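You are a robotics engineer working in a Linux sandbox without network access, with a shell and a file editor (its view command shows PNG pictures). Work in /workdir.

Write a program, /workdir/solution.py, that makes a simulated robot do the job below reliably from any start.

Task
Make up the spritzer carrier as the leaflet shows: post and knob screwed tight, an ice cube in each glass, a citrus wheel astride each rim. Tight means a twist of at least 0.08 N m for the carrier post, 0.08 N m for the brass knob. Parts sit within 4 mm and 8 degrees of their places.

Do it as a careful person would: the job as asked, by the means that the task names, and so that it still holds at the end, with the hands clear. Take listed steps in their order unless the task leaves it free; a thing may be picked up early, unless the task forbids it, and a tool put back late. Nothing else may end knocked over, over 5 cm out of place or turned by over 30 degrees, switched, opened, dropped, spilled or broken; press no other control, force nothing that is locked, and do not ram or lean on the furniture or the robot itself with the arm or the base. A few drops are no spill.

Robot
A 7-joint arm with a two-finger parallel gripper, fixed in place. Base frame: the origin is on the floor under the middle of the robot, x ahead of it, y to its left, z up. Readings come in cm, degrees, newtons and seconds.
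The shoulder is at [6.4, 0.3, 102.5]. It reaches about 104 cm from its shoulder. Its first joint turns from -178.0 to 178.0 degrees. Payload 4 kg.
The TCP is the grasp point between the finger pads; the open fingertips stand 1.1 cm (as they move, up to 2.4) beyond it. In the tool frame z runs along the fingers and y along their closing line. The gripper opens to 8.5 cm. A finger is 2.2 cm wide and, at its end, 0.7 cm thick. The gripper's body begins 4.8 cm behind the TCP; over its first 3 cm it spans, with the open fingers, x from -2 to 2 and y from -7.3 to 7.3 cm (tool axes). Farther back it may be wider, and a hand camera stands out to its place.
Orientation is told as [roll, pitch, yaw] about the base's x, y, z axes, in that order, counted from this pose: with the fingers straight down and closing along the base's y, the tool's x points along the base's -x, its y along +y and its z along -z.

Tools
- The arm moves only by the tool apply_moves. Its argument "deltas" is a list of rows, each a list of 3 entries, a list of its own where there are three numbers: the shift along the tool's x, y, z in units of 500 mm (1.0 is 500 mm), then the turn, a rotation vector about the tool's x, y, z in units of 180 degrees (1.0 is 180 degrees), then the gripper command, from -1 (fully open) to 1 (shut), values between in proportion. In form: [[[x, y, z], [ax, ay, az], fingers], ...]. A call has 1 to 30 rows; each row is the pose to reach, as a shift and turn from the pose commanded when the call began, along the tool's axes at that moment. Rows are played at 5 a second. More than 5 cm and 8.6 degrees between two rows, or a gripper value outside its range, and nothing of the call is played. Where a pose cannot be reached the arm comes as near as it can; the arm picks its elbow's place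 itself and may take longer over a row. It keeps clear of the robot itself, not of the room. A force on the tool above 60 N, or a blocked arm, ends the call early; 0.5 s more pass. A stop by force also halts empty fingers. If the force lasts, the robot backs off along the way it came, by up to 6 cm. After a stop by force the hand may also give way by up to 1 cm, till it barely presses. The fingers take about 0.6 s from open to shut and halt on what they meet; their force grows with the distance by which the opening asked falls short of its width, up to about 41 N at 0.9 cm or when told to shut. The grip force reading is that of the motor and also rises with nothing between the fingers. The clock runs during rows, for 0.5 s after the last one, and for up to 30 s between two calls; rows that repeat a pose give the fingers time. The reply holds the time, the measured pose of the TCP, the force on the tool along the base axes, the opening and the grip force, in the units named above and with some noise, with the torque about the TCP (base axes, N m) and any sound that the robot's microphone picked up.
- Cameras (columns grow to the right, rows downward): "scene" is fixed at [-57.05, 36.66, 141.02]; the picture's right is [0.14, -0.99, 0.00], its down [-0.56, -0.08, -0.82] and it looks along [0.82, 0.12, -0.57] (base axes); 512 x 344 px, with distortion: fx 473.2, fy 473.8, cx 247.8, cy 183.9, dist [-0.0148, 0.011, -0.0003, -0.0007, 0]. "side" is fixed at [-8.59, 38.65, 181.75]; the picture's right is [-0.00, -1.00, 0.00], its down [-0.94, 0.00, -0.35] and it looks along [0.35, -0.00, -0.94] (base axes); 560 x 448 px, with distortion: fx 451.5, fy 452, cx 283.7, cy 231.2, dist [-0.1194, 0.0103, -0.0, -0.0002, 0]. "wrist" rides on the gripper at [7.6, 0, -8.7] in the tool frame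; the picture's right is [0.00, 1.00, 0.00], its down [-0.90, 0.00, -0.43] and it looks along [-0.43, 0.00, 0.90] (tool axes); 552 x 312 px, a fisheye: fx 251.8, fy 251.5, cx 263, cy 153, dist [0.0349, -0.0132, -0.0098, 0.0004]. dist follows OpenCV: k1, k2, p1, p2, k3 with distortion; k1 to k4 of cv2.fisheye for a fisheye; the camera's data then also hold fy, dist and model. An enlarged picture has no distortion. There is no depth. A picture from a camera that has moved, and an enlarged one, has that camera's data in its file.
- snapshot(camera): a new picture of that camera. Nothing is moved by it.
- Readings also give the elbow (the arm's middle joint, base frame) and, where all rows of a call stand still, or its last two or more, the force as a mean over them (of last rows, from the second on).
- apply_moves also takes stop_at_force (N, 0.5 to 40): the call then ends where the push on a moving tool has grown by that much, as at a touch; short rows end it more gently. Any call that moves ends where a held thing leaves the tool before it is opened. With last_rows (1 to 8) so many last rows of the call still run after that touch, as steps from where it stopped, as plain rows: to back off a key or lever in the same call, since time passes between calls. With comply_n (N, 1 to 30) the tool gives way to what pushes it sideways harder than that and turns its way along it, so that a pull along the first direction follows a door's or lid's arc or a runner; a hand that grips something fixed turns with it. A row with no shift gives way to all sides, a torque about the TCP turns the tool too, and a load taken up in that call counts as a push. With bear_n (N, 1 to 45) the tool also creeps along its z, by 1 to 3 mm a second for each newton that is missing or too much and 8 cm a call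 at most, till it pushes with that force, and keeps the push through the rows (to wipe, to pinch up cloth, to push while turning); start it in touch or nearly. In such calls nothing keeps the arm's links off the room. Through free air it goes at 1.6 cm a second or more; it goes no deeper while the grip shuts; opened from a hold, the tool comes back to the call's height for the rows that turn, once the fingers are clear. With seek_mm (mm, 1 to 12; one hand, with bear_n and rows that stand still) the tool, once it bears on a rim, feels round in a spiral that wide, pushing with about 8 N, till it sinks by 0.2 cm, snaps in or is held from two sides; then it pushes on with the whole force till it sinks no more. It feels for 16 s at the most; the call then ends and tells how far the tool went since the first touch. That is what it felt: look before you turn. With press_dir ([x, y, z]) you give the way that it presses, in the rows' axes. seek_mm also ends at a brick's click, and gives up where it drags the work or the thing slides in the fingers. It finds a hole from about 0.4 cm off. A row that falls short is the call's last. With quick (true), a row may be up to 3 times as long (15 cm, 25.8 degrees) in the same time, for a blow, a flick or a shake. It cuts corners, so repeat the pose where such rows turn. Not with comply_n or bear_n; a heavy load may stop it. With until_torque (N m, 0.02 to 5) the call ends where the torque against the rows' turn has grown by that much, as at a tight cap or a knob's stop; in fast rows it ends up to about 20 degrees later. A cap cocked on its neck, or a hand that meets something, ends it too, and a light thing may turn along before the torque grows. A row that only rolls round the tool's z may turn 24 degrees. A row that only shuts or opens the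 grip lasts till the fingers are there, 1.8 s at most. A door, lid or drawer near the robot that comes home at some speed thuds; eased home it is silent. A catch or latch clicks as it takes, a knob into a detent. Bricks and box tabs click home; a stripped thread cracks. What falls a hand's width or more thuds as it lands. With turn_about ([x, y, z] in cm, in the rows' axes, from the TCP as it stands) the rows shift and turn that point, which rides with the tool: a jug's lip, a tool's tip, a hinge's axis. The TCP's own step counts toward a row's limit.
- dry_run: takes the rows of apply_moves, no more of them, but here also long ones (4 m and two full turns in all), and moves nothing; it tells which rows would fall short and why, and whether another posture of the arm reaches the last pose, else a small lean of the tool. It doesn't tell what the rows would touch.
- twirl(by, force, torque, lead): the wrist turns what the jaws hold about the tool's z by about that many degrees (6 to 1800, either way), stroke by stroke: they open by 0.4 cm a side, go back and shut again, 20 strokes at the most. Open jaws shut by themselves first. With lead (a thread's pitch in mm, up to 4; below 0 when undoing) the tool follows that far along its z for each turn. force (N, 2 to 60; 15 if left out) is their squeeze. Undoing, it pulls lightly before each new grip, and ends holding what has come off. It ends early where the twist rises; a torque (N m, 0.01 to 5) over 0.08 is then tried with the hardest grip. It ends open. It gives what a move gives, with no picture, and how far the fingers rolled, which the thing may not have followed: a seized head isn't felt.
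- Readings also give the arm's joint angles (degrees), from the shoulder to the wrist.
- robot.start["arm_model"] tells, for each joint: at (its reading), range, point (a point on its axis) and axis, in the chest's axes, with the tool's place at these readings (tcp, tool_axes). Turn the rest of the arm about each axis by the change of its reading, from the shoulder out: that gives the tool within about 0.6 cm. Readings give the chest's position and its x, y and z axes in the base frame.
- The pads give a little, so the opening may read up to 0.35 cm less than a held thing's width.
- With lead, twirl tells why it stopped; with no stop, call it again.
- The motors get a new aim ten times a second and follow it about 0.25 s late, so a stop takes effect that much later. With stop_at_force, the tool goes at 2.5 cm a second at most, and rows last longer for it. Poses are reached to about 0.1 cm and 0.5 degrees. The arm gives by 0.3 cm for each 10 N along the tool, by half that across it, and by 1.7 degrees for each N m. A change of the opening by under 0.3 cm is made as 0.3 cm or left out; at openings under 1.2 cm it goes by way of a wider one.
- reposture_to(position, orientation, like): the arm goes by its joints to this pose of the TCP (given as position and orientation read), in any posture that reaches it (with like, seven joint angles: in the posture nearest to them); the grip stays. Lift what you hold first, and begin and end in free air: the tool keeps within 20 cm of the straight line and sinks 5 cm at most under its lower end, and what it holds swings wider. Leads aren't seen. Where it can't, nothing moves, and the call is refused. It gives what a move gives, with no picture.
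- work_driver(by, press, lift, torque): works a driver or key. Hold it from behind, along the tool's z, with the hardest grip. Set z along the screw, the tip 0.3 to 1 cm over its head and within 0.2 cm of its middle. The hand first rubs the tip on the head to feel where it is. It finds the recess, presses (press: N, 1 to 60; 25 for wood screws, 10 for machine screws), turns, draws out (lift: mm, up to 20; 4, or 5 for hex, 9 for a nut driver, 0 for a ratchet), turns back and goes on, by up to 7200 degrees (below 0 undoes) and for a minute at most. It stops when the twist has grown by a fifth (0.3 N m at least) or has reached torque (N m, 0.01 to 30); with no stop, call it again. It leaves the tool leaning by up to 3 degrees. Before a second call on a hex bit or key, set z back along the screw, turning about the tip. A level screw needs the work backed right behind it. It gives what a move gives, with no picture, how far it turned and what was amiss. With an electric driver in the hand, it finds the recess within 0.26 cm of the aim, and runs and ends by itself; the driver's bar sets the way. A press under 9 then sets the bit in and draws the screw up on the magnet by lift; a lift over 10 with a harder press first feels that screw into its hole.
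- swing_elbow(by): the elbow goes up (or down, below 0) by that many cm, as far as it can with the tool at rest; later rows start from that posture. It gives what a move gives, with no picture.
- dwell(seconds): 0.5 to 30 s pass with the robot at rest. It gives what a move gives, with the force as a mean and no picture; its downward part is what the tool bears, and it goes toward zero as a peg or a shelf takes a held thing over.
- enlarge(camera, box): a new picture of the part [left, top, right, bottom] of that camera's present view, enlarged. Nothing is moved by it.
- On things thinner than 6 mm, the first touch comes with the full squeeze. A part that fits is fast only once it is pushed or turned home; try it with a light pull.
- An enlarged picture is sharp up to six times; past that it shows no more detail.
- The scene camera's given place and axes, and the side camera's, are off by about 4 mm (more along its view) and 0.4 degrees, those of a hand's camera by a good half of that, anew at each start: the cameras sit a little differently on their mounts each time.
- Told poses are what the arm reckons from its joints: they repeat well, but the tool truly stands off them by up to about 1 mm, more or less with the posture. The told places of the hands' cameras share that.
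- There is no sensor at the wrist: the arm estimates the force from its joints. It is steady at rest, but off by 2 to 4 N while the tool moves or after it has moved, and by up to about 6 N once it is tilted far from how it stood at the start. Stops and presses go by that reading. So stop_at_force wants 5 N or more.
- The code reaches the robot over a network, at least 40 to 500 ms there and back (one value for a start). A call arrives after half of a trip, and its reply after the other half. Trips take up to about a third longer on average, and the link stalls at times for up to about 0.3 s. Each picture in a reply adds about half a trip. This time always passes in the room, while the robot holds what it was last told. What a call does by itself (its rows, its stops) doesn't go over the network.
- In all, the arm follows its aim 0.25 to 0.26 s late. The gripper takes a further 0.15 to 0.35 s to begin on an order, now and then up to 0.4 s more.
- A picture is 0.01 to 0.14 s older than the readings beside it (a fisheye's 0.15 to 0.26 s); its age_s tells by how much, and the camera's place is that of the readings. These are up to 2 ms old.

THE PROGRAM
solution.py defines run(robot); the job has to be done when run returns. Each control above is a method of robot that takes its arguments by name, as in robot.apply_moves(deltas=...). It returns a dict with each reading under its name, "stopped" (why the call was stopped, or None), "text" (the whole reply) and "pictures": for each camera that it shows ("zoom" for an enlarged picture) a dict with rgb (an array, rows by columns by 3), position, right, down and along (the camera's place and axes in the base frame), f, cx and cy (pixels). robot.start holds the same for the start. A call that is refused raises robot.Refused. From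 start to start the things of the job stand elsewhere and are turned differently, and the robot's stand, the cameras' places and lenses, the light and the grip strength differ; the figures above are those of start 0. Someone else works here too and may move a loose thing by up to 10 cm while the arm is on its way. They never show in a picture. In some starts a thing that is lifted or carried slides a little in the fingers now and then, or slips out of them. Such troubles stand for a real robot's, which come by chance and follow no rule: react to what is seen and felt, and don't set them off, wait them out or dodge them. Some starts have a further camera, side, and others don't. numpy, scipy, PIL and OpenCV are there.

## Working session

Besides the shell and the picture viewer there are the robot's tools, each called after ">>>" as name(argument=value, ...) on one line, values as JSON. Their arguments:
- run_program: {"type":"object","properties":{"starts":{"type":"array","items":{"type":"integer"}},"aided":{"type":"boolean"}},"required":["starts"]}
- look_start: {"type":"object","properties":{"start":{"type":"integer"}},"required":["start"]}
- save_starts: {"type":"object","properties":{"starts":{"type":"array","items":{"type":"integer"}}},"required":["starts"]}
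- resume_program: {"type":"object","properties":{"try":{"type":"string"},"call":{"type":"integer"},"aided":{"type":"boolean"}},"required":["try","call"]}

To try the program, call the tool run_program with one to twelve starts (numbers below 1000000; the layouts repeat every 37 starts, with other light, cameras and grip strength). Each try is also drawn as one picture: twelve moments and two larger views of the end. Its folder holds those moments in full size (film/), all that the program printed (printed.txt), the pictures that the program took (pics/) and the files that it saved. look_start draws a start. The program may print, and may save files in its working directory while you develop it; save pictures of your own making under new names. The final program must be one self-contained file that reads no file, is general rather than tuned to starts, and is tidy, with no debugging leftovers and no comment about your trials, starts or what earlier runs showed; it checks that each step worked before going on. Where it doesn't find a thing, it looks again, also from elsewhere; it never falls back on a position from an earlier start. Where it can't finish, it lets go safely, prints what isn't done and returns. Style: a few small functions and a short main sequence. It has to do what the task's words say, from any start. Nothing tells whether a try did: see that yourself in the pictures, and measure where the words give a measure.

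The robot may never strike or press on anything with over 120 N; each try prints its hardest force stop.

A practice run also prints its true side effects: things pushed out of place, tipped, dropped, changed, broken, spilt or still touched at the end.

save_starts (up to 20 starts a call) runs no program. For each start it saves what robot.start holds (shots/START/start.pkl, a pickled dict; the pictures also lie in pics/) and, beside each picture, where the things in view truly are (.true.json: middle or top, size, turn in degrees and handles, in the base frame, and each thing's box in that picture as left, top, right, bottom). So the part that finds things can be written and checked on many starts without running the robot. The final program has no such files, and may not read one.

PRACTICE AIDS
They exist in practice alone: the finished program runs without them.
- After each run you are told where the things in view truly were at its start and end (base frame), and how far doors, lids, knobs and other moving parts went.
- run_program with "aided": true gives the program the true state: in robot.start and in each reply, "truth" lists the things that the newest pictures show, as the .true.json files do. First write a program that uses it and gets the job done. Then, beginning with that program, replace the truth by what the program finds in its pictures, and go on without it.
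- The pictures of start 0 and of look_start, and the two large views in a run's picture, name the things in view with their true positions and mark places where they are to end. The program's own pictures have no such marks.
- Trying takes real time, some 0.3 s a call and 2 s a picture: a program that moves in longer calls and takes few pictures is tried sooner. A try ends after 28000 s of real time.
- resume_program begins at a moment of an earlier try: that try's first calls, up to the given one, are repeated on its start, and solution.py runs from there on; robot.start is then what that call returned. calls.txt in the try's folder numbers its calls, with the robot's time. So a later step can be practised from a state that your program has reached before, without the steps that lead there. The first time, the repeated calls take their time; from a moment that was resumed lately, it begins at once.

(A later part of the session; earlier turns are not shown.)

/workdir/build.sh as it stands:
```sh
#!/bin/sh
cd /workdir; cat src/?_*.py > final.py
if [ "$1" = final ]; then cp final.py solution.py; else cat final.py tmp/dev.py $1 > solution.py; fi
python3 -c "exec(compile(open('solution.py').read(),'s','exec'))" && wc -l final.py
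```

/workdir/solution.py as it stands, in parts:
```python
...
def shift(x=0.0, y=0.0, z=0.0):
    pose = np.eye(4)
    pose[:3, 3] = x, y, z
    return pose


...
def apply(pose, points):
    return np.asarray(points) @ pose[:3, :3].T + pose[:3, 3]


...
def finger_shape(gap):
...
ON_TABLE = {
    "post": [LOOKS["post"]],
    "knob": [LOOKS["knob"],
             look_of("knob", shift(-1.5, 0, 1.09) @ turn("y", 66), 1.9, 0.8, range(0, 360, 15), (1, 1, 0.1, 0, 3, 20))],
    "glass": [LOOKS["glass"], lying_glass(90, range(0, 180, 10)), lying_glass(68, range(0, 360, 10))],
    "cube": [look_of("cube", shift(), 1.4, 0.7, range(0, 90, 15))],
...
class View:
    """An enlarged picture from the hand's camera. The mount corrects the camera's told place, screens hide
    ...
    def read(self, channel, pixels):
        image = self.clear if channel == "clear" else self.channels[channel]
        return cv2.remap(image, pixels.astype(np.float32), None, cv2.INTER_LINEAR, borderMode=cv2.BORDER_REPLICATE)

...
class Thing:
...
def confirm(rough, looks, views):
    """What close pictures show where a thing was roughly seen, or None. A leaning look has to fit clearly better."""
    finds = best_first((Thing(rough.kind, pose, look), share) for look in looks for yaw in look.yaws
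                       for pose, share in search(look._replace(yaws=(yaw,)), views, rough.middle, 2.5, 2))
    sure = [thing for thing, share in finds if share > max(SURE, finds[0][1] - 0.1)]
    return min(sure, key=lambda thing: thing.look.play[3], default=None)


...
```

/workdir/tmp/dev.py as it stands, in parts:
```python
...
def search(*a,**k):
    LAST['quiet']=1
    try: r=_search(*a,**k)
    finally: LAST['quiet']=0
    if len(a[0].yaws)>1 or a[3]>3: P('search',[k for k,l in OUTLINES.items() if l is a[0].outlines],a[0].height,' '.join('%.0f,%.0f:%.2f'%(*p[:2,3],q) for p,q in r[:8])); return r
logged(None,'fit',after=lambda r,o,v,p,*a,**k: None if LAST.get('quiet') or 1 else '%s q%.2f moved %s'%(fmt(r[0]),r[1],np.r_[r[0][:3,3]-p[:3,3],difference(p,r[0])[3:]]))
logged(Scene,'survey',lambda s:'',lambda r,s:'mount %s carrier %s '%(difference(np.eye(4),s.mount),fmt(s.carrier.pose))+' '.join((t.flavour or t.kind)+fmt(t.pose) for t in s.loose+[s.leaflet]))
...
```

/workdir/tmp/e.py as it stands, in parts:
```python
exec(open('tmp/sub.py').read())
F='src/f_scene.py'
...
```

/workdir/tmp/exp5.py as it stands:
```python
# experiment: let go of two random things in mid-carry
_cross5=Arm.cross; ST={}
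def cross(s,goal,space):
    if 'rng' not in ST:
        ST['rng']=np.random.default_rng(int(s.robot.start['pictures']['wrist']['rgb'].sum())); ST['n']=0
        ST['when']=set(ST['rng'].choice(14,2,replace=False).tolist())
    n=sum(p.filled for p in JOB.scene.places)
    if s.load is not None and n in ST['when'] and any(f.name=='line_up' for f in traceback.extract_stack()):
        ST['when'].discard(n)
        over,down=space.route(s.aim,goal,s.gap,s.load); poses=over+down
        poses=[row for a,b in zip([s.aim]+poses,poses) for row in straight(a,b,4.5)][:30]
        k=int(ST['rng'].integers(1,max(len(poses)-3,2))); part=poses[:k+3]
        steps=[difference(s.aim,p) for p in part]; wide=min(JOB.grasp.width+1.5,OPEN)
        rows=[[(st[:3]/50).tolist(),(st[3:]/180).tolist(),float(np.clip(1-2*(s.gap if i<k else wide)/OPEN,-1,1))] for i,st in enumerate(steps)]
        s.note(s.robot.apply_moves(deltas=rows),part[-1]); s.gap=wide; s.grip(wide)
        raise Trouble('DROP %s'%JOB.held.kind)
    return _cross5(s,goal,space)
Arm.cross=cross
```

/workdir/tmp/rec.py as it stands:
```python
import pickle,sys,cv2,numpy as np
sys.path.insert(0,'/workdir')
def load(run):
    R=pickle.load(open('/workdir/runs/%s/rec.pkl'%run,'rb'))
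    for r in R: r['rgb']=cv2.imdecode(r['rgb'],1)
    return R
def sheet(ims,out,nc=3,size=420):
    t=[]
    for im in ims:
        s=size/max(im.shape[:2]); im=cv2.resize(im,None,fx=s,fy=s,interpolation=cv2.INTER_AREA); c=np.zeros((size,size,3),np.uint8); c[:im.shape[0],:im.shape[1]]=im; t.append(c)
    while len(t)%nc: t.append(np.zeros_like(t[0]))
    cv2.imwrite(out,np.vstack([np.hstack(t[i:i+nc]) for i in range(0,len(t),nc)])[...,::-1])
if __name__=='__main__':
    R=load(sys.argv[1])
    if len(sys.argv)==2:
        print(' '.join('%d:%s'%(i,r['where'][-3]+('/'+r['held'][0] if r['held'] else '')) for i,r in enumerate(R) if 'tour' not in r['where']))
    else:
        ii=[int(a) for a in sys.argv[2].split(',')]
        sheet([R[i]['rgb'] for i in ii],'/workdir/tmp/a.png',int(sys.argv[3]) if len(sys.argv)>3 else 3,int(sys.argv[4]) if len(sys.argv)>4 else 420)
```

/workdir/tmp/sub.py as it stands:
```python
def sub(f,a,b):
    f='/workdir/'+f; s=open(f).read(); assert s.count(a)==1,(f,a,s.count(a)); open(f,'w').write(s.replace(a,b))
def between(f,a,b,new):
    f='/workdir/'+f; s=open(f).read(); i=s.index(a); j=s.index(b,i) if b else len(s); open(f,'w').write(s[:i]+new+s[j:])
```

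>>> run_program(starts=[231,232,233,234,236,240,241,223])

```text
start 231: the program ran to its end; ended at 157 s after 82 calls; force stops 0; side effects: none; picture: runs/092_start231/film.png
truly, at the start (base frame, cm): spritzer carrier middle [43.9, 38.0, 76.0], turned -51.0 degrees; spritzer glass middle [17.6, 74.8, 78.2], turned 115.0 degrees; berry ice cube middle [55.3, 21.7, 75.9], turned -79.0 degrees; lime wheel middle [64.8, 34.7, 76.9], turned 44.0 degrees; spritzer glass middle [24.4, 47.9, 78.2], turned -12.0 degrees; berry ice cube middle [57.0, 16.0, 75.9], turned -75.0 degrees; lemon wheel middle [68.4, 31.0, 76.9], turned 44.0 degrees; spritzer glass middle [31.9, 66.2, 78.2], turned 154.0 degrees; berry ice cube middle [61.1, 23.4, 75.9], turned -71.0 degrees; lime wheel middle [72.1, 27.2, 76.9], turned 44.0 degrees; spritzer glass middle [14.1, 54.2, 78.2], turned -30.0 degrees; berry ice cube middle [62.8, 17.7, 75.9], turned -67.0 degrees; lemon wheel middle [75.7, 23.5, 76.9], turned 44.0 degrees; carrier post middle [38.8, 55.7, 75.4], turned 28.0 degrees; brass knob middle [5.6, 59.3, 75.6], turned -97.0 degrees
truly, at the end (base frame, cm): spritzer carrier middle [43.9, 38.0, 76.0], turned -51.0 degrees; spritzer glass middle [17.6, 74.8, 78.2], turned 115.0 degrees; berry ice cube middle [55.3, 21.7, 75.9], turned -79.0 degrees; lime wheel middle [64.8, 34.7, 76.9], turned 44.0 degrees; spritzer glass middle [24.4, 47.9, 78.2], turned -12.0 degrees; berry ice cube middle [57.0, 16.0, 75.9], turned -75.0 degrees; lemon wheel middle [68.4, 31.0, 76.9], turned 44.0 degrees; spritzer glass middle [31.9, 66.2, 78.2], turned 154.0 degrees; berry ice cube middle [61.1, 23.4, 75.9], turned -71.0 degrees; lime wheel middle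 [72.1, 27.2, 76.9], turned 44.0 degrees; spritzer glass middle [14.1, 54.2, 78.2], turned -30.0 degrees; berry ice cube middle [62.8, 17.7, 75.9], turned -67.0 degrees; lemon wheel middle [75.7, 23.5, 76.9], turned 44.0 degrees; carrier post middle [40.9, 32.5, 77.7], turned -144.0 degrees; brass knob middle [5.6, 59.3, 75.6], turned -97.0 degrees
0 done 108 s TypeError: 'NoneType' object is not iterable ['post:line_up DROP post']

start 232: the program ran to its end; ended at 247 s after 93 calls; force stops 0; side effects: none; picture: runs/092_start232/film.png
truly, at the start (base frame, cm): spritzer carrier middle [50.8, 37.2, 76.0], turned -46.0 degrees; spritzer glass middle [19.5, 58.1, 78.2], turned -54.0 degrees; berry ice cube middle [50.7, 14.2, 75.9], turned -64.0 degrees; lime wheel middle [66.1, 29.5, 76.9], turned 32.0 degrees; spritzer glass middle [22.7, 48.1, 78.2], turned -118.0 degrees; berry ice cube middle [53.9, 9.1, 75.9], turned -60.0 degrees; lemon wheel middle [68.8, 25.1, 76.9], turned 32.0 degrees; spritzer glass middle [34.5, 44.6, 78.2], turned 177.0 degrees; berry ice cube middle [55.8, 17.4, 75.9], turned -56.0 degrees; lime wheel middle [71.5, 20.6, 76.9], turned 32.0 degrees; spritzer glass middle [32.6, 58.1, 78.2], turned -149.0 degrees; berry ice cube middle [59.0, 12.3, 75.9], turned -52.0 degrees; lemon wheel middle [74.3, 16.2, 76.9], turned 32.0 degrees; carrier post middle [44.4, 59.7, 75.4], turned -44.0 degrees; brass knob middle [28.3, 39.0, 75.6], turned 49.0 degrees; ice dish middle [54.8, 13.3, 74.6], turned -58.0 degrees
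truly, at the end (base frame, cm): spritzer carrier middle [50.7, 37.3, 76.0], turned -48.0 degrees; spritzer glass middle [19.5, 58.1, 78.2], turned -54.0 degrees; berry ice cube middle [50.7, 14.2, 75.9], turned -64.0 degrees; lime wheel middle [66.1, 29.5, 76.9], turned 32.0 degrees; spritzer glass middle [22.7, 48.1, 78.2], turned -118.0 degrees; berry ice cube middle [53.9, 9.1, 75.9], turned -60.0 degrees; lemon wheel middle [68.8, 25.1, 76.9], turned 32.0 degrees; spritzer glass middle [34.5, 44.6, 78.2], turned 177.0 degrees; berry ice cube middle [55.8, 17.4, 75.9], turned -56.0 degrees; lime wheel middle [71.5, 20.6, 76.9], turned 32.0 degrees; spritzer glass middle [32.6, 58.1, 78.2], turned -149.0 degrees; berry ice cube middle [59.0, 12.3, 75.9], turned -52.0 degrees; lemon wheel middle [74.3, 16.2, 76.9], turned 32.0 degrees; carrier post middle [50.7, 37.3, 83.6], turned 134.0 degrees; brass knob middle [26.0, 32.3, 75.6], turned 48.0 degrees
1 done 133 s TypeError: 'NoneType' object is not iterable ['knob:close_on the knob is not in the fingers']

start 233: the program ran to its end; ended at 701 s after 208 calls; force stops 0; side effects: none; picture: runs/092_start233/film.png
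truly, at the start (base frame, cm): spritzer carrier middle [42.2, 38.1, 76.0], turned -153.0 degrees; spritzer glass middle [28.7, 58.5, 78.2], turned 8.0 degrees; berry ice cube middle [48.4, 15.7, 75.9], turned -54.0 degrees; lime wheel middle [64.9, 35.0, 76.9], turned 16.0 degrees; spritzer glass middle [18.1, 45.4, 78.2], turned -162.0 degrees; berry ice cube middle [52.5, 11.2, 75.9], turned -50.0 degrees; lemon wheel middle [66.4, 30.0, 76.9], turned 16.0 degrees; spritzer glass middle [14.9, 70.7, 78.2], turned -146.0 degrees; berry ice cube middle [52.9, 19.7, 75.9], turned -46.0 degrees; lime wheel middle [67.8, 25.0, 76.9], turned 16.0 degrees; spritzer glass middle [8.2, 53.3, 78.2], turned -96.0 degrees; berry ice cube middle [56.9, 15.3, 75.9], turned -42.0 degrees; lemon wheel middle [69.3, 20.0, 76.9], turned 16.0 degrees; carrier post middle [41.6, 61.6, 75.4], turned 91.0 degrees; brass knob middle [35.6, 75.0, 75.6], turned -120.0 degrees
truly, at the end (base frame, cm): spritzer carrier middle [42.2, 38.1, 76.0], turned -158.0 degrees; spritzer glass middle [35.2, 41.0, 79.4], turned 121.0 degrees; berry ice cube middle [48.4, 15.7, 75.9], turned -54.0 degrees; lime wheel middle [64.9, 35.0, 76.9], turned 16.0 degrees; spritzer glass middle [45.1, 45.1, 79.4], turned -140.0 degrees; berry ice cube middle [52.5, 11.2, 75.9], turned -50.0 degrees; lemon wheel middle [66.4, 30.0, 76.9], turned 16.0 degrees; spritzer glass middle [31.3, 55.2, 78.2], turned -142.0 degrees; berry ice cube middle [52.9, 19.7, 75.9], turned -46.0 degrees; lime wheel middle [67.8, 25.0, 76.9], turned 16.0 degrees; spritzer glass middle [49.3, 35.2, 79.4], turned -74.0 degrees; berry ice cube middle [56.9, 15.3, 75.9], turned -42.0 degrees; lemon wheel middle [69.3, 20.0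, 76.9], turned 16.0 degrees; carrier post middle [42.2, 38.1, 83.6], turned -35.0 degrees; brass knob middle [42.2, 38.1, 91.0], turned -71.0 degrees
5 done 367 s TypeError: 'NoneType' object is not iterable ['glass:line_up DROP glass']

start 234: the program ran to its end; ended at 675 s after 182 calls; force stops 0; side effects: sp glass is still touched; picture: runs/092_start234/film.png
truly, at the start (base frame, cm): spritzer carrier middle [27.3, 41.4, 76.0], turned 140.0 degrees; spritzer glass middle [46.4, 55.4, 78.2], turned -78.0 degrees; berry ice cube middle [40.9, 23.4, 75.9], turned -54.0 degrees; lime wheel middle [52.6, 43.9, 76.9], turned 33.0 degrees; spritzer glass middle [14.2, 55.5, 78.2], turned 149.0 degrees; berry ice cube middle [44.9, 19.0, 75.9], turned -50.0 degrees; lemon wheel middle [55.5, 39.5, 76.9], turned 33.0 degrees; spritzer glass middle [35.5, 65.6, 78.2], turned -127.0 degrees; berry ice cube middle [45.3, 27.4, 75.9], turned -46.0 degrees; lime wheel middle [58.3, 35.2, 76.9], turned 33.0 degrees; spritzer glass middle [36.2, 82.8, 78.2], turned 171.0 degrees; berry ice cube middle [49.3, 23.0, 75.9], turned -42.0 degrees; lemon wheel middle [61.2, 30.8, 76.9], turned 33.0 degrees; carrier post middle [21.8, 76.8, 75.4], turned -28.0 degrees; brass knob middle [38.6, 50.8, 75.6], turned 126.0 degrees; ice dish middle [45.1, 23.2, 74.6], turned -48.0 degrees
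truly, at the end (base frame, cm): spritzer carrier middle [27.1, 41.4, 76.0], turned 135.0 degrees; spritzer glass middle [34.7, 41.4, 79.4], turned 47.0 degrees; berry ice cube middle [40.9, 23.4, 75.9], turned -54.0 degrees; lime wheel middle [52.6, 43.9, 76.9], turned 33.0 degrees; spritzer glass middle [27.1, 48.9, 84.6], turned 103.0 degrees; berry ice cube middle [44.9, 19.0, 75.9], turned -50.0 degrees; lemon wheel middle [55.5, 39.5, 76.9], turned 33.0 degrees; spritzer glass middle [19.6, 41.4, 79.4], turned 153.0 degrees; berry ice cube middle [45.3, 27.4, 75.9], turned -46.0 degrees; lime wheel middle [58.3, 35.2, 76.9], turned 33.0 degrees; spritzer glass middle [27.1, 33.9, 79.4], turned -140.0 degrees; berry ice cube middle [27.6, 49.2, 82.6], turned -33.0 degrees; lemon wheel middle [61.2, 30.8, 76.9], turned 33.0 degrees; carrier post middle [27.1, 41.4, 83.6], turned -64.0 degrees; brass knob middle [27.1, 41.4, 91.0], turned -142.0 degrees; ice dish middle [45.1, 23.2, 74.6], turned -48.0 degrees
6 done 379 s TypeError: 'NoneType' object is not iterable ['centre_ice'] c 0.52/12

start 236: the program ran to its end; ended at 268 s after 98 calls; force stops 0; side effects: none; picture: runs/092_start236/film.png
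truly, at the start (base frame, cm): spritzer carrier middle [43.0, 38.3, 76.0], turned -41.0 degrees; spritzer glass middle [18.8, 36.8, 78.2], turned -130.0 degrees; berry ice cube middle [48.9, 15.5, 75.9], turned -49.0 degrees; lime wheel middle [62.3, 32.8, 76.9], turned 31.0 degrees; spritzer glass middle [30.9, 27.4, 78.2], turned 97.0 degrees; berry ice cube middle [53.3, 11.4, 75.9], turned -45.0 degrees; lemon wheel middle [65.0, 28.3, 76.9], turned 31.0 degrees; spritzer glass middle [19.3, 74.1, 78.2], turned 152.0 degrees; berry ice cube middle [53.0, 19.9, 75.9], turned -41.0 degrees; lime wheel middle [67.7, 23.9, 76.9], turned 31.0 degrees; spritzer glass middle [6.2, 52.3, 78.2], turned 148.0 degrees; berry ice cube middle [57.4, 15.7, 75.9], turned -37.0 degrees; lemon wheel middle [70.4, 19.4, 76.9], turned 31.0 degrees; carrier post middle [29.4, 54.9, 75.4], turned -88.0 degrees; brass knob middle [10.3, 42.7, 75.6], turned -2.0 degrees; leaflet middle [59.5, 58.6, 87.3], turned -46.0 degrees
truly, at the end (base frame, cm): spritzer carrier middle [43.0, 38.3, 76.0], turned -42.0 degrees; spritzer glass middle [18.8, 36.8, 78.2], turned -130.0 degrees; berry ice cube middle [48.9, 15.5, 75.9], turned -49.0 degrees; lime wheel middle [62.3, 32.8, 76.9], turned 31.0 degrees; spritzer glass middle [30.9, 27.4, 78.2], turned 97.0 degrees; berry ice cube middle [53.3, 11.4, 75.9], turned -45.0 degrees; lemon wheel middle [65.0, 28.3, 76.9], turned 31.0 degrees; spritzer glass middle [19.3, 74.1, 78.2], turned 152.0 degrees; berry ice cube middle [53.0, 19.9, 75.9], turned -41.0 degrees; lime wheel middle [67.7, 23.9, 76.9], turned 31.0 degrees; spritzer glass middle [6.2, 52.3, 78.2], turned 148.0 degrees; berry ice cube middle [57.4, 15.7, 75.9], turned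 -37.0 degrees; lemon wheel middle [70.4, 19.4, 76.9], turned 31.0 degrees; carrier post middle [43.0, 38.3, 83.6], turned 140.0 degrees; brass knob middle [16.8, 61.3, 75.7], turned -87.0 degrees
1 done 141 s TypeError: 'NoneType' object is not iterable ['knob:line_up DROP knob']

start 240: the program ran to its end; ended at 563 s after 131 calls; force stops 0; side effects: none; picture: runs/092_start240/film.png
truly, at the start (base frame, cm): spritzer carrier middle [28.9, 28.7, 76.0], turned -136.0 degrees; spritzer glass middle [27.7, 53.1, 78.2], turned 164.0 degrees; berry ice cube middle [39.8, 10.0, 75.9], turned -35.0 degrees; lime wheel middle [50.6, 26.7, 76.9], turned 51.0 degrees; spritzer glass middle [6.8, 44.6, 78.2], turned -165.0 degrees; berry ice cube middle [45.0, 7.1, 75.9], turned -31.0 degrees; lemon wheel middle [54.6, 23.4, 76.9], turned 51.0 degrees; spritzer glass middle [43.1, 40.3, 78.2], turned -139.0 degrees; berry ice cube middle [42.7, 15.2, 75.9], turned -27.0 degrees; lime wheel middle [58.6, 20.1, 76.9], turned 51.0 degrees; spritzer glass middle [8.5, 64.2, 78.2], turned -6.0 degrees; berry ice cube middle [48.0, 12.3, 75.9], turned -23.0 degrees; lemon wheel middle [62.7, 16.9, 76.9], turned 51.0 degrees; carrier post middle [19.1, 48.7, 75.4], turned -46.0 degrees; brass knob middle [15.8, 39.3, 75.6], turned -82.0 degrees; ice dish middle [43.9, 11.1, 74.6], turned -29.0 degrees
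truly, at the end (base frame, cm): spritzer carrier middle [28.9, 28.6, 76.0], turned -139.0 degrees; spritzer glass middle [27.7, 53.1, 78.2], turned 164.0 degrees; berry ice cube middle [39.8, 10.0, 75.9], turned -35.0 degrees; lime wheel middle [50.6, 26.7, 76.9], turned 51.0 degrees; spritzer glass middle [14.8, 39.4, 78.2], turned -160.0 degrees; berry ice cube middle [45.0, 7.1, 75.9], turned -31.0 degrees; lemon wheel middle [54.6, 23.4, 76.9], turned 51.0 degrees; spritzer glass middle [43.1, 40.3, 78.2], turned -139.0 degrees; berry ice cube middle [42.7, 15.2, 75.9], turned -27.0 degrees; lime wheel middle [58.6, 20.1, 76.9], turned 51.0 degrees; spritzer glass middle [8.5, 64.2, 78.2], turned -6.0 degrees; berry ice cube middle [48.0, 12.3, 75.9], turned -23.0 degrees; lemon wheel middle [62.7, 16.9, 76.9], turned 51.0 degrees; carrier post middle [28.9, 28.6, 83.6], turned 141.0 degrees; brass knob middle [28.9, 28.6, 91.0], turned 46.0 degrees
2 done 267 s TypeError: 'NoneType' object is not iterable ['glass:close_on the glass is not in the fingers']

start 241: the program ran to its end; ended at 709 s after 214 calls; force stops 0; side effects: sp glass is still touched; picture: runs/092_start241/film.png
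truly, at the start (base frame, cm): spritzer carrier middle [44.0, 41.1, 76.0], turned 29.0 degrees; spritzer glass middle [36.4, 23.8, 78.2], turned 107.0 degrees; berry ice cube middle [51.3, 13.4, 75.9], turned -37.0 degrees; lime wheel middle [64.3, 26.7, 76.9], turned 54.0 degrees; spritzer glass middle [15.0, 60.1, 78.2], turned -56.0 degrees; berry ice cube middle [56.4, 10.4, 75.9], turned -33.0 degrees; lemon wheel middle [68.5, 23.7, 76.9], turned 54.0 degrees; spritzer glass middle [28.9, 51.4, 78.2], turned 86.0 degrees; berry ice cube middle [54.3, 18.6, 75.9], turned -29.0 degrees; lime wheel middle [72.7, 20.7, 76.9], turned 54.0 degrees; spritzer glass middle [22.8, 38.5, 78.2], turned -135.0 degrees; berry ice cube middle [59.5, 15.5, 75.9], turned -25.0 degrees; lemon wheel middle [76.9, 17.6, 76.9], turned 54.0 degrees; carrier post middle [44.3, 62.0, 75.4], turned -47.0 degrees; brass knob middle [32.9, 63.8, 75.6], turned -121.0 degrees; ice dish middle [55.4, 14.5, 74.6], turned -31.0 degrees
truly, at the end (base frame, cm): spritzer carrier middle [43.9, 40.9, 76.0], turned 28.0 degrees; spritzer glass middle [36.7, 43.3, 79.4], turned 135.0 degrees; berry ice cube middle [51.3, 13.4, 75.9], turned -37.0 degrees; lime wheel middle [64.3, 26.7, 76.9], turned 54.0 degrees; spritzer glass middle [41.7, 33.7, 79.4], turned -118.0 degrees; berry ice cube middle [51.1, 39.2, 82.6], turned 134.0 degrees; lemon wheel middle [68.5, 23.7, 76.9], turned 54.0 degrees; spritzer glass middle [46.2, 48.2, 79.4], turned 113.0 degrees; berry ice cube middle [54.3, 18.6, 75.9], turned -29.0 degrees; lime wheel middle [72.7, 20.7, 76.9], turned 54.0 degrees; spritzer glass middle [51.3, 38.7, 84.6], turned -108.0 degrees; berry ice cube middle [46.2, 48.3, 77.5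], turned 25.0 degrees; lemon wheel middle [76.9, 17.6, 76.9], turned 54.0 degrees; carrier post middle [43.9, 40.9, 83.6], turned -92.0 degrees; brass knob middle [43.9, 40.9, 91.0], turned 6.0 degrees; leaflet middle [63.6, 62.3, 87.3], turned -45.0 degrees
7 done 386 s TypeError: 'NoneType' object is not iterable ['glass:line_up DROP glass', 'centre_ice'] c 0.11/-2 c 0.52/16

start 223: the program ran to its end; ended at 287 s after 108 calls; force stops 0; side effects: none; picture: runs/092_start223/film.png
truly, at the start (base frame, cm): spritzer carrier middle [42.8, 54.9, 76.0], turned 38.0 degrees; spritzer glass middle [23.5, 45.1, 78.2], turned -132.0 degrees; berry ice cube middle [46.9, 22.7, 75.9], turned -54.0 degrees; lime wheel middle [58.4, 43.8, 76.9], turned 49.0 degrees; spritzer glass middle [11.1, 59.1, 78.2], turned 6.0 degrees; berry ice cube middle [50.9, 18.3, 75.9], turned -50.0 degrees; lemon wheel middle [62.3, 40.4, 76.9], turned 49.0 degrees; spritzer glass middle [24.5, 61.0, 78.2], turned 19.0 degrees; berry ice cube middle [51.4, 26.8, 75.9], turned -46.0 degrees; lime wheel middle [66.3, 37.0, 76.9], turned 49.0 degrees; spritzer glass middle [22.3, 78.5, 78.2], turned -22.0 degrees; berry ice cube middle [55.4, 22.3, 75.9], turned -42.0 degrees; lemon wheel middle [70.2, 33.6, 76.9], turned 49.0 degrees; carrier post middle [15.9, 69.5, 75.4], turned 121.0 degrees; brass knob middle [34.1, 77.0, 75.6], turned -172.0 degrees; ice dish middle [51.1, 22.5, 74.6], turned -48.0 degrees
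truly, at the end (base frame, cm): spritzer carrier middle [42.7, 55.0, 76.0], turned 37.0 degrees; spritzer glass middle [23.5, 45.1, 78.2], turned -132.0 degrees; berry ice cube middle [46.9, 22.7, 75.9], turned -54.0 degrees; lime wheel middle [58.4, 43.8, 76.9], turned 49.0 degrees; spritzer glass middle [11.1, 59.1, 78.2], turned 6.0 degrees; berry ice cube middle [50.9, 18.3, 75.9], turned -50.0 degrees; lemon wheel middle [62.3, 40.4, 76.9], turned 49.0 degrees; spritzer glass middle [24.5, 61.0, 78.2], turned 19.0 degrees; berry ice cube middle [51.4, 26.8, 75.9], turned -46.0 degrees; lime wheel middle [66.3, 37.0, 76.9], turned 49.0 degrees; spritzer glass middle [22.3, 78.5, 78.2], turned -22.0 degrees; berry ice cube middle [55.4, 22.3, 75.9], turned -42.0 degrees; lemon wheel middle [70.2, 33.6, 76.9], turned 49.0 degrees; carrier post middle [42.7, 55.0, 83.6], turned -93.0 degrees; brass knob middle [41.7, 82.7, 75.6], turned -170.0 degrees
1 done 148 s TypeError: 'NoneType' object is not iterable ['knob:close_on the knob is not in the fingers']
```

```bash
cd /workdir && tail -8 runs/092_start231/log.txt | cut -c1-200; grep -n "a\[0\].yaws" tmp/dev.py | cut -c1-260; python3 - <<'E'
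exec(open('tmp/sub.py').read())
sub('tmp/dev.py',"for p,q in r[:8])); return r","for p,q in r[:8]))\n    return r")
E
./build.sh tmp/exp5.py; python3 - <<'E'
import sys; sys.path.insert(0,'/workdir/tmp')
import rec
exec(open('/workdir/solution.py').read())
R=rec.load('090_start240')
def mk(r): 
    r=dict(r,fingers=[apply(r['tool'],p) for p in finger_shape(r['gap'])]); return View(r,r['cast'],r['mount'],r['fingers'])
vs=[mk(r) for r in R[101:108]]
t=confirm(Thing('wheel',shift(44,28.5,76.4)),ON_TABLE['wheel'],vs); print(t.pose)
E
```

```text
    r=_bf(f); LAST['bf']=r; return r
  File "solution.py", line 371, in best_first
    return sorted(found, key=lambda find: -find[1])
  File "solution.py", line 1193, in <genexpr>
    for pose, share in search(look._replace(yaws=(yaw,)), views, rough.middle, 2.5, 2))
                       ~~~~~~^^^^^^^^^^^^^^^^^^^^^^^^^^^^^^^^^^^^^^^^^^^^^^^^^^^^^^^^^
TypeError: 'NoneType' object is not iterable
real 108.97208523750305
46:    if len(a[0].yaws)>1 or a[3]>3: P('search',[k for k,l in OUTLINES.items() if l is a[0].outlines],a[0].height,' '.join('%.0f,%.0f:%.2f'%(*p[:2,3],q) for p,q in r[:8])); return r
1611 final.py
-> confirm [ 44.   28.5  76.4] -> (44.37 28.01 76.62|27.4 t17.4) best [('(44.37 28.01 76.62|27.4 t17.4)', '0.84')]
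[[ 0.89 -0.43 -0.18 44.37]
 [ 0.46  0.85  0.24 28.01]
 [ 0.05 -0.3   0.95 76.62]
 [ 0.    0.    0.    1.  ]]
```

>>> run_program(starts=[231,232,233,234,236,240,241,223])

```text
start 231: the program ran to its end; ended at 602 s after 428 calls; force stops 0; side effects: none; picture: runs/093_start231/film.png
truly, at the start (base frame, cm): spritzer carrier middle [43.9, 38.0, 76.0], turned -51.0 degrees; spritzer glass middle [17.6, 74.8, 78.2], turned 115.0 degrees; berry ice cube middle [55.3, 21.7, 75.9], turned -79.0 degrees; lime wheel middle [64.8, 34.7, 76.9], turned 44.0 degrees; spritzer glass middle [24.4, 47.9, 78.2], turned -12.0 degrees; berry ice cube middle [57.0, 16.0, 75.9], turned -75.0 degrees; lemon wheel middle [68.4, 31.0, 76.9], turned 44.0 degrees; spritzer glass middle [31.9, 66.2, 78.2], turned 154.0 degrees; berry ice cube middle [61.1, 23.4, 75.9], turned -71.0 degrees; lime wheel middle [72.1, 27.2, 76.9], turned 44.0 degrees; spritzer glass middle [14.1, 54.2, 78.2], turned -30.0 degrees; berry ice cube middle [62.8, 17.7, 75.9], turned -67.0 degrees; lemon wheel middle [75.7, 23.5, 76.9], turned 44.0 degrees; carrier post middle [38.8, 55.7, 75.4], turned 28.0 degrees; brass knob middle [5.6, 59.3, 75.6], turned -97.0 degrees
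truly, at the end (base frame, cm): spritzer carrier middle [43.9, 38.0, 76.0], turned -51.0 degrees; spritzer glass middle [17.6, 74.8, 78.2], turned 115.0 degrees; berry ice cube middle [55.3, 21.7, 75.9], turned -79.0 degrees; lime wheel middle [64.8, 34.7, 76.9], turned 44.0 degrees; spritzer glass middle [24.4, 47.9, 78.2], turned -12.0 degrees; berry ice cube middle [57.0, 16.0, 75.9], turned -75.0 degrees; lemon wheel middle [68.4, 31.0, 76.9], turned 44.0 degrees; spritzer glass middle [31.9, 66.2, 78.2], turned 154.0 degrees; berry ice cube middle [61.1, 23.4, 75.9], turned -71.0 degrees; lime wheel middle [72.1, 27.2, 76.9], turned 44.0 degrees; spritzer glass middle [14.1, 54.2, 78.2], turned -30.0 degrees; berry ice cube middle [62.8, 17.7, 75.9], turned -67.0 degrees; lemon wheel middle [75.7, 23.5, 76.9], turned 44.0 degrees; carrier post middle [39.9, 35.2, 77.9], turned -148.0 degrees; brass knob middle [5.6, 59.3, 75.6], turned -97.0 degrees
0 done 490 s  ['post:fill the thing has slipped from the fingers', 'post:line_up DROP post', 'post:fill no post was found', 'post:fill no post was found', 'post:fill no post was found', 'post:fill no post was found']

start 232: the program ran to its end; ended at 1766 s after 859 calls; force stops 0; side effects: none; picture: runs/093_start232/film.png
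truly, at the start (base frame, cm): spritzer carrier middle [50.8, 37.2, 76.0], turned -46.0 degrees; spritzer glass middle [19.5, 58.1, 78.2], turned -54.0 degrees; berry ice cube middle [50.7, 14.2, 75.9], turned -64.0 degrees; lime wheel middle [66.1, 29.5, 76.9], turned 32.0 degrees; spritzer glass middle [22.7, 48.1, 78.2], turned -118.0 degrees; berry ice cube middle [53.9, 9.1, 75.9], turned -60.0 degrees; lemon wheel middle [68.8, 25.1, 76.9], turned 32.0 degrees; spritzer glass middle [34.5, 44.6, 78.2], turned 177.0 degrees; berry ice cube middle [55.8, 17.4, 75.9], turned -56.0 degrees; lime wheel middle [71.5, 20.6, 76.9], turned 32.0 degrees; spritzer glass middle [32.6, 58.1, 78.2], turned -149.0 degrees; berry ice cube middle [59.0, 12.3, 75.9], turned -52.0 degrees; lemon wheel middle [74.3, 16.2, 76.9], turned 32.0 degrees; carrier post middle [44.4, 59.7, 75.4], turned -44.0 degrees; brass knob middle [28.3, 39.0, 75.6], turned 49.0 degrees; ice dish middle [54.8, 13.3, 74.6], turned -58.0 degrees
truly, at the end (base frame, cm): spritzer carrier middle [50.6, 37.4, 76.0], turned -52.0 degrees; spritzer glass middle [43.1, 38.4, 79.4], turned -14.0 degrees; berry ice cube middle [58.2, 36.4, 77.5], turned -139.0 degrees; lime wheel middle [60.6, 35.2, 83.0], turned -12.0 degrees; spritzer glass middle [51.6, 45.0, 79.4], turned -51.0 degrees; berry ice cube middle [51.7, 44.8, 77.5], turned -142.0 degrees; lemon wheel middle [62.5, 37.6, 79.2], turned 71.0 degrees; spritzer glass middle [58.3, 36.4, 79.4], turned 124.0 degrees; berry ice cube middle [42.9, 38.3, 77.5], turned -48.0 degrees; lime wheel middle [71.5, 20.3, 76.9], turned 33.0 degrees; spritzer glass middle [49.7, 29.9, 79.4], turned -64.0 degrees; berry ice cube middle [49.8, 29.8, 77.5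], turned -52.0 degrees; lemon wheel middle [51.9, 47.7, 83.0], turned 83.0 degrees; carrier post middle [50.6, 37.4, 83.6], turned 129.0 degrees; brass knob middle [50.6, 37.4, 91.0], turned 90.0 degrees; garnish holder middle [70.1, 22.6, 75.8], turned -59.0 degrees
11 done 1207 s  ['glass:close_on the glass is not in the fingers', 'centre_ice', 'centre_ice', 'lemon wheel:line_up DROP wheel', 'lime wheel:put the wheel does not go into its place', 'lime wheel:fill the lime wheel is not in its place', 'lime wheel:put the wheel does not go into its place', 'lime wheel:put the wheel does not go into its place', 'lime wheel:put the wheel does not go into its place', 'lime wheel:put the wheel does not go into its place'] c 0.15/4 c 0.12/-0 c 0.06/3 c 0.14/-1 w 0.24/-0 w 0.00/0 w 0.79/2 w 0.06/0

start 233: the program ran to its end; ended at 1525 s after 581 calls; force stops 0; side effects: none; picture: runs/093_start233/film.png
truly, at the start (base frame, cm): spritzer carrier middle [42.2, 38.1, 76.0], turned -153.0 degrees; spritzer glass middle [28.7, 58.5, 78.2], turned 8.0 degrees; berry ice cube middle [48.4, 15.7, 75.9], turned -54.0 degrees; lime wheel middle [64.9, 35.0, 76.9], turned 16.0 degrees; spritzer glass middle [18.1, 45.4, 78.2], turned -162.0 degrees; berry ice cube middle [52.5, 11.2, 75.9], turned -50.0 degrees; lemon wheel middle [66.4, 30.0, 76.9], turned 16.0 degrees; spritzer glass middle [14.9, 70.7, 78.2], turned -146.0 degrees; berry ice cube middle [52.9, 19.7, 75.9], turned -46.0 degrees; lime wheel middle [67.8, 25.0, 76.9], turned 16.0 degrees; spritzer glass middle [8.2, 53.3, 78.2], turned -96.0 degrees; berry ice cube middle [56.9, 15.3, 75.9], turned -42.0 degrees; lemon wheel middle [69.3, 20.0, 76.9], turned 16.0 degrees; carrier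 post middle [41.6, 61.6, 75.4], turned 91.0 degrees; brass knob middle [35.6, 75.0, 75.6], turned -120.0 degrees
truly, at the end (base frame, cm): spritzer carrier middle [42.2, 38.1, 76.0], turned -154.0 degrees; spritzer glass middle [35.2, 40.6, 79.4], turned 34.0 degrees; berry ice cube middle [39.6, 30.8, 77.5], turned 23.0 degrees; lime wheel middle [76.7, 38.4, 76.4], turned 13.0 degrees; spritzer glass middle [44.9, 45.3, 79.4], turned -137.0 degrees; berry ice cube middle [49.6, 35.5, 77.5], turned 113.0 degrees; lemon wheel middle [32.6, 41.4, 83.0], turned 161.0 degrees; spritzer glass middle [39.7, 30.9, 79.4], turned -177.0 degrees; berry ice cube middle [35.1, 40.6, 77.5], turned -63.0 degrees; lime wheel middle [45.6, 47.9, 83.0], turned 71.0 degrees; spritzer glass middle [49.4, 35.7, 79.4], turned -71.0 degrees; berry ice cube middle [44.8, 45.2, 77.5], turned -155.0 degrees; lemon wheel middle [52.1, 34.7, 83.0], turned -19.0 degrees; carrier post middle [42.2, 38.1, 83.6], turned 148.0 degrees; brass knob middle [42.2, 38.1, 91.0], turned -41.0 degrees; garnish holder middle [67.1, 27.5, 75.8], turned -74.0 degrees
13 done 1031 s  ['glass:line_up DROP glass', 'centre_ice', 'lime wheel:line_up DROP wheel', 'drag', 'lime wheel:fill the wheel had to be dragged out', 'drag', 'lime wheel:fill the wheel had to be dragged out', 'drag', 'lime wheel:fill the wheel had to be dragged out', 'drag', 'lime wheel:fill the wheel had to be dragged out', 'drag', 'lime wheel:fill the wheel had to be dragged out'] c 0.07/-1 c 0.08/1 c 0.20/-2 c 0.09/-3 w 0.05/0 w 0.13/-0 w 0.00/0 w 0.06/-0

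start 234: the program ran to its end; ended at 1312 s after 513 calls; force stops 0; side effects: none; picture: runs/093_start234/film.png
truly, at the start (base frame, cm): spritzer carrier middle [27.3, 41.4, 76.0], turned 140.0 degrees; spritzer glass middle [46.4, 55.4, 78.2], turned -78.0 degrees; berry ice cube middle [40.9, 23.4, 75.9], turned -54.0 degrees; lime wheel middle [52.6, 43.9, 76.9], turned 33.0 degrees; spritzer glass middle [14.2, 55.5, 78.2], turned 149.0 degrees; berry ice cube middle [44.9, 19.0, 75.9], turned -50.0 degrees; lemon wheel middle [55.5, 39.5, 76.9], turned 33.0 degrees; spritzer glass middle [35.5, 65.6, 78.2], turned -127.0 degrees; berry ice cube middle [45.3, 27.4, 75.9], turned -46.0 degrees; lime wheel middle [58.3, 35.2, 76.9], turned 33.0 degrees; spritzer glass middle [36.2, 82.8, 78.2], turned 171.0 degrees; berry ice cube middle [49.3, 23.0, 75.9], turned -42.0 degrees; lemon wheel middle [61.2, 30.8, 76.9], turned 33.0 degrees; carrier post middle [21.8, 76.8, 75.4], turned -28.0 degrees; brass knob middle [38.6, 50.8, 75.6], turned 126.0 degrees; ice dish middle [45.1, 23.2, 74.6], turned -48.0 degrees
truly, at the end (base frame, cm): spritzer carrier middle [27.3, 41.5, 76.0], turned 135.0 degrees; spritzer glass middle [34.8, 41.5, 79.4], turned 47.0 degrees; berry ice cube middle [27.3, 33.8, 77.5], turned -46.0 degrees; lime wheel middle [37.6, 41.5, 83.0], turned -1.0 degrees; spritzer glass middle [27.3, 49.0, 79.4], turned 101.0 degrees; berry ice cube middle [19.6, 41.3, 77.5], turned -135.0 degrees; lemon wheel middle [27.3, 51.8, 83.0], turned 90.0 degrees; spritzer glass middle [19.7, 41.5, 79.4], turned -136.0 degrees; berry ice cube middle [34.8, 41.4, 77.5], turned 47.0 degrees; lime wheel middle [17.0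, 41.5, 83.0], turned -179.0 degrees; spritzer glass middle [27.2, 33.9, 79.4], turned -142.0 degrees; berry ice cube middle [27.2, 49.1, 77.5], turned -135.0 degrees; lemon wheel middle [27.2, 31.1, 83.0], turned -90.0 degrees; carrier post middle [27.3, 41.5, 83.6], turned -62.0 degrees; brass knob middle [27.3, 41.5, 91.0], turned -141.0 degrees; ice dish middle [45.1, 23.2, 74.6], turned -48.0 degrees
14 done 927 s  ['glass:sight the glass is no longer where it was', 'turn_ice', 'centre_ice', 'lemon wheel:line_up DROP wheel', 'lime wheel:line_up DROP wheel'] c 0.18/0 c 0.03/-1 c 0.14/4 c 0.05/0 w 0.09/1 w 0.02/0 w 0.07/-0 w 0.04/0

start 236: the program ran to its end; ended at 1144 s after 430 calls; force stops 0; side effects: none; picture: runs/093_start236/film.png
truly, at the start (base frame, cm): spritzer carrier middle [43.0, 38.3, 76.0], turned -41.0 degrees; spritzer glass middle [18.8, 36.8, 78.2], turned -130.0 degrees; berry ice cube middle [48.9, 15.5, 75.9], turned -49.0 degrees; lime wheel middle [62.3, 32.8, 76.9], turned 31.0 degrees; spritzer glass middle [30.9, 27.4, 78.2], turned 97.0 degrees; berry ice cube middle [53.3, 11.4, 75.9], turned -45.0 degrees; lemon wheel middle [65.0, 28.3, 76.9], turned 31.0 degrees; spritzer glass middle [19.3, 74.1, 78.2], turned 152.0 degrees; berry ice cube middle [53.0, 19.9, 75.9], turned -41.0 degrees; lime wheel middle [67.7, 23.9, 76.9], turned 31.0 degrees; spritzer glass middle [6.2, 52.3, 78.2], turned 148.0 degrees; berry ice cube middle [57.4, 15.7, 75.9], turned -37.0 degrees; lemon wheel middle [70.4, 19.4, 76.9], turned 31.0 degrees; carrier post middle [29.4, 54.9, 75.4], turned -88.0 degrees; brass knob middle [10.3, 42.7, 75.6], turned -2.0 degrees; leaflet middle [59.5, 58.6, 87.3], turned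 -46.0 degrees
truly, at the end (base frame, cm): spritzer carrier middle [42.9, 38.2, 76.0], turned -47.0 degrees; spritzer glass middle [50.6, 38.1, 79.4], turned -87.0 degrees; berry ice cube middle [35.5, 38.5, 77.5], turned 44.0 degrees; lime wheel middle [53.3, 38.0, 83.0], turned -2.0 degrees; spritzer glass middle [35.4, 38.5, 79.4], turned -130.0 degrees; berry ice cube middle [50.6, 38.0, 77.5], turned -141.0 degrees; lemon wheel middle [43.4, 48.6, 83.0], turned 88.0 degrees; spritzer glass middle [42.7, 30.6, 79.4], turned 155.0 degrees; berry ice cube middle [42.9, 30.7, 77.5], turned 133.0 degrees; lime wheel middle [32.8, 38.6, 83.0], turned 178.0 degrees; spritzer glass middle [43.2, 45.9, 79.4], turned -78.0 degrees; berry ice cube middle [43.1, 45.8, 77.5], turned -46.0 degrees; lemon wheel middle [42.6, 28.0, 83.0], turned -92.0 degrees; carrier post middle [42.9, 38.2, 83.6], turned 133.0 degrees; brass knob middle [42.9, 38.2, 91.0], turned -22.0 degrees; leaflet middle [59.5, 58.6, 87.3], turned -46.0 degrees
14 done 741 s  ['knob:line_up DROP knob', 'centre_ice', 'cube:line_up DROP cube'] c 0.08/1 c 0.14/-0 c 0.08/-4 c 0.12/1 w 0.09/-0 w 0.07/0 w 0.09/-1 w 0.06/0

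start 240: the program ran to its end; ended at 1834 s after 788 calls; force stops 0; side effects: none; picture: runs/093_start240/film.png
truly, at the start (base frame, cm): spritzer carrier middle [28.9, 28.7, 76.0], turned -136.0 degrees; spritzer glass middle [27.7, 53.1, 78.2], turned 164.0 degrees; berry ice cube middle [39.8, 10.0, 75.9], turned -35.0 degrees; lime wheel middle [50.6, 26.7, 76.9], turned 51.0 degrees; spritzer glass middle [6.8, 44.6, 78.2], turned -165.0 degrees; berry ice cube middle [45.0, 7.1, 75.9], turned -31.0 degrees; lemon wheel middle [54.6, 23.4, 76.9], turned 51.0 degrees; spritzer glass middle [43.1, 40.3, 78.2], turned -139.0 degrees; berry ice cube middle [42.7, 15.2, 75.9], turned -27.0 degrees; lime wheel middle [58.6, 20.1, 76.9], turned 51.0 degrees; spritzer glass middle [8.5, 64.2, 78.2], turned -6.0 degrees; berry ice cube middle [48.0, 12.3, 75.9], turned -23.0 degrees; lemon wheel middle [62.7, 16.9, 76.9], turned 51.0 degrees; carrier post middle [19.1, 48.7, 75.4], turned -46.0 degrees; brass knob middle [15.8, 39.3, 75.6], turned -82.0 degrees; ice dish middle [43.9, 11.1, 74.6], turned -29.0 degrees
truly, at the end (base frame, cm): spritzer carrier middle [28.8, 28.7, 76.0], turned -140.0 degrees; spritzer glass middle [21.3, 29.4, 79.4], turned -142.0 degrees; berry ice cube middle [28.0, 21.4, 77.5], turned 131.0 degrees; lime wheel middle [29.6, 39.0, 83.0], turned 85.0 degrees; spritzer glass middle [29.5, 36.3, 79.4], turned -62.0 degrees; berry ice cube middle [29.6, 36.3, 77.5], turned -139.0 degrees; lemon wheel middle [13.9, 44.7, 76.4], turned 130.0 degrees; spritzer glass middle [36.4, 28.1, 79.4], turned -99.0 degrees; berry ice cube middle [21.2, 29.4, 77.5], turned -142.0 degrees; lime wheel middle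 [58.6, 20.1, 76.9], turned 51.0 degrees; spritzer glass middle [28.1, 21.1, 79.4], turned 33.0 degrees; berry ice cube middle [36.3, 28.3, 77.5], turned 130.0 degrees; lemon wheel middle [39.1, 27.8, 83.0], turned -5.0 degrees; carrier post middle [28.8, 28.7, 83.6], turned 140.0 degrees; brass knob middle [28.8, 28.7, 91.0], turned 46.0 degrees
12 done 1248 s  ['glass:sight the glass is no longer where it was', 'centre_ice', 'turn_ice', 'centre_ice', 'turn_ice', 'lemon wheel:line_up DROP wheel', 'lemon wheel:sight the wheel is no longer where it was', 'lemon wheel:line_up DROP wheel', 'lemon wheel:put the wheel does not go into its place', 'lemon wheel:put the wheel does not go into its place', 'lemon wheel:put the wheel does not go into its place', 'lemon wheel:put the wheel does not go into its place'] c 0.06/1 c 0.05/-1 c 0.29/1 c 0.24/1 w 0.10/-0 w 0.00/0 w 0.11/-1 w 0.06/0

start 241: the program ran to its end; ended at 1186 s after 446 calls; force stops 0; side effects: none; picture: runs/093_start241/film.png
truly, at the start (base frame, cm): spritzer carrier middle [44.0, 41.1, 76.0], turned 29.0 degrees; spritzer glass middle [36.4, 23.8, 78.2], turned 107.0 degrees; berry ice cube middle [51.3, 13.4, 75.9], turned -37.0 degrees; lime wheel middle [64.3, 26.7, 76.9], turned 54.0 degrees; spritzer glass middle [15.0, 60.1, 78.2], turned -56.0 degrees; berry ice cube middle [56.4, 10.4, 75.9], turned -33.0 degrees; lemon wheel middle [68.5, 23.7, 76.9], turned 54.0 degrees; spritzer glass middle [28.9, 51.4, 78.2], turned 86.0 degrees; berry ice cube middle [54.3, 18.6, 75.9], turned -29.0 degrees; lime wheel middle [72.7, 20.7, 76.9], turned 54.0 degrees; spritzer glass middle [22.8, 38.5, 78.2], turned -135.0 degrees; berry ice cube middle [59.5, 15.5,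 75.9], turned -25.0 degrees; lemon wheel middle [76.9, 17.6, 76.9], turned 54.0 degrees; carrier post middle [44.3, 62.0, 75.4], turned -47.0 degrees; brass knob middle [32.9, 63.8, 75.6], turned -121.0 degrees; ice dish middle [55.4, 14.5, 74.6], turned -31.0 degrees
truly, at the end (base frame, cm): spritzer carrier middle [43.9, 41.2, 76.0], turned 29.0 degrees; spritzer glass middle [36.6, 43.4, 79.4], turned 98.0 degrees; berry ice cube middle [36.6, 43.5, 77.5], turned 29.0 degrees; lime wheel middle [46.7, 51.2, 83.0], turned 74.0 degrees; spritzer glass middle [41.7, 33.9, 79.4], turned -117.0 degrees; berry ice cube middle [51.2, 39.3, 77.5], turned 119.0 degrees; lemon wheel middle [53.7, 38.4, 83.0], turned -16.0 degrees; spritzer glass middle [46.1, 48.5, 79.4], turned 115.0 degrees; berry ice cube middle [41.8, 33.9, 77.5], turned 119.0 degrees; lime wheel middle [41.0, 31.2, 83.0], turned 74.0 degrees; spritzer glass middle [51.2, 39.2, 79.4], turned -13.0 degrees; berry ice cube middle [46.1, 48.6, 77.5], turned 27.0 degrees; lemon wheel middle [34.1, 44.1, 83.0], turned 164.0 degrees; carrier post middle [43.9, 41.2, 83.6], turned 168.0 degrees; brass knob middle [43.9, 41.2, 91.0], turned 6.0 degrees; leaflet middle [63.6, 62.3, 87.3], turned -45.0 degrees
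14 done 774 s  ['glass:line_up DROP glass', 'centre_ice', 'centre_ice', 'turn_ice', 'cube:line_up DROP cube'] c 0.10/-2 c 0.15/1 c 0.02/-0 c 0.20/1 w 0.08/-0 w 0.10/-0 w 0.05/0 w 0.10/-0

start 223: the program ran to its end; ended at 2034 s after 1021 calls; force stops 0; side effects: sp wheel on the floor; picture: runs/093_start223/film.png
truly, at the start (base frame, cm): spritzer carrier middle [42.8, 54.9, 76.0], turned 38.0 degrees; spritzer glass middle [23.5, 45.1, 78.2], turned -132.0 degrees; berry ice cube middle [46.9, 22.7, 75.9], turned -54.0 degrees; lime wheel middle [58.4, 43.8, 76.9], turned 49.0 degrees; spritzer glass middle [11.1, 59.1, 78.2], turned 6.0 degrees; berry ice cube middle [50.9, 18.3, 75.9], turned -50.0 degrees; lemon wheel middle [62.3, 40.4, 76.9], turned 49.0 degrees; spritzer glass middle [24.5, 61.0, 78.2], turned 19.0 degrees; berry ice cube middle [51.4, 26.8, 75.9], turned -46.0 degrees; lime wheel middle [66.3, 37.0, 76.9], turned 49.0 degrees; spritzer glass middle [22.3, 78.5, 78.2], turned -22.0 degrees; berry ice cube middle [55.4, 22.3, 75.9], turned -42.0 degrees; lemon wheel middle [70.2, 33.6, 76.9], turned 49.0 degrees; carrier post middle [15.9, 69.5, 75.4], turned 121.0 degrees; brass knob middle [34.1, 77.0, 75.6], turned -172.0 degrees; ice dish middle [51.1, 22.5, 74.6], turned -48.0 degrees
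truly, at the end (base frame, cm): spritzer carrier middle [42.7, 55.0, 76.0], turned 33.0 degrees; spritzer glass middle [41.1, 47.5, 79.4], turned 67.0 degrees; berry ice cube middle [35.2, 56.6, 77.5], turned -57.0 degrees; lime wheel middle [55.6, 57.6, 74.4], turned 125.0 degrees; spritzer glass middle [44.3, 62.4, 79.4], turned 52.0 degrees; berry ice cube middle [50.1, 53.4, 77.5], turned -57.0 degrees; lemon wheel middle [52.7, 52.8, 83.0], turned -12.0 degrees; spritzer glass middle [50.2, 53.5, 79.4], turned 52.0 degrees; berry ice cube middle [41.1, 47.5, 77.5], turned 33.0 degrees; lime wheel middle [44.9, 65.1, 83.0], turned 78.0 degrees; spritzer glass middle [35.2, 56.5, 79.4], turned -29.0 degrees; berry ice cube middle [44.2, 62.5, 77.5], turned -57.0 degrees; lemon wheel middle [25.4, 15.2, 0.4], turned 52.0 degrees; carrier post middle [42.7, 55.0, 83.6], turned -98.0 degrees; brass knob middle [42.7, 55.0, 91.0], turned -115.0 degrees
12 done 1384 s  ['post:fill the thing has slipped from the fingers', 'glass:line_up DROP glass', 'glass:sight the glass is no longer where it was', 'lime wheel:line_up DROP wheel', 'lemon wheel:line_up the thing has slipped from the fingers', 'lemon wheel:fill no lemon wheel was found', 'lemon wheel:fill no lemon wheel was found', 'lemon wheel:fill no lemon wheel was found', 'lemon wheel:fill no lemon wheel was found', 'lemon wheel:fill no lemon wheel was found'] c 0.18/-0 c 0.04/1 c 0.05/1 c 0.12/0 w 0.04/-0 w 0.00/0 w 0.00/0 w 0.11/-0
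```

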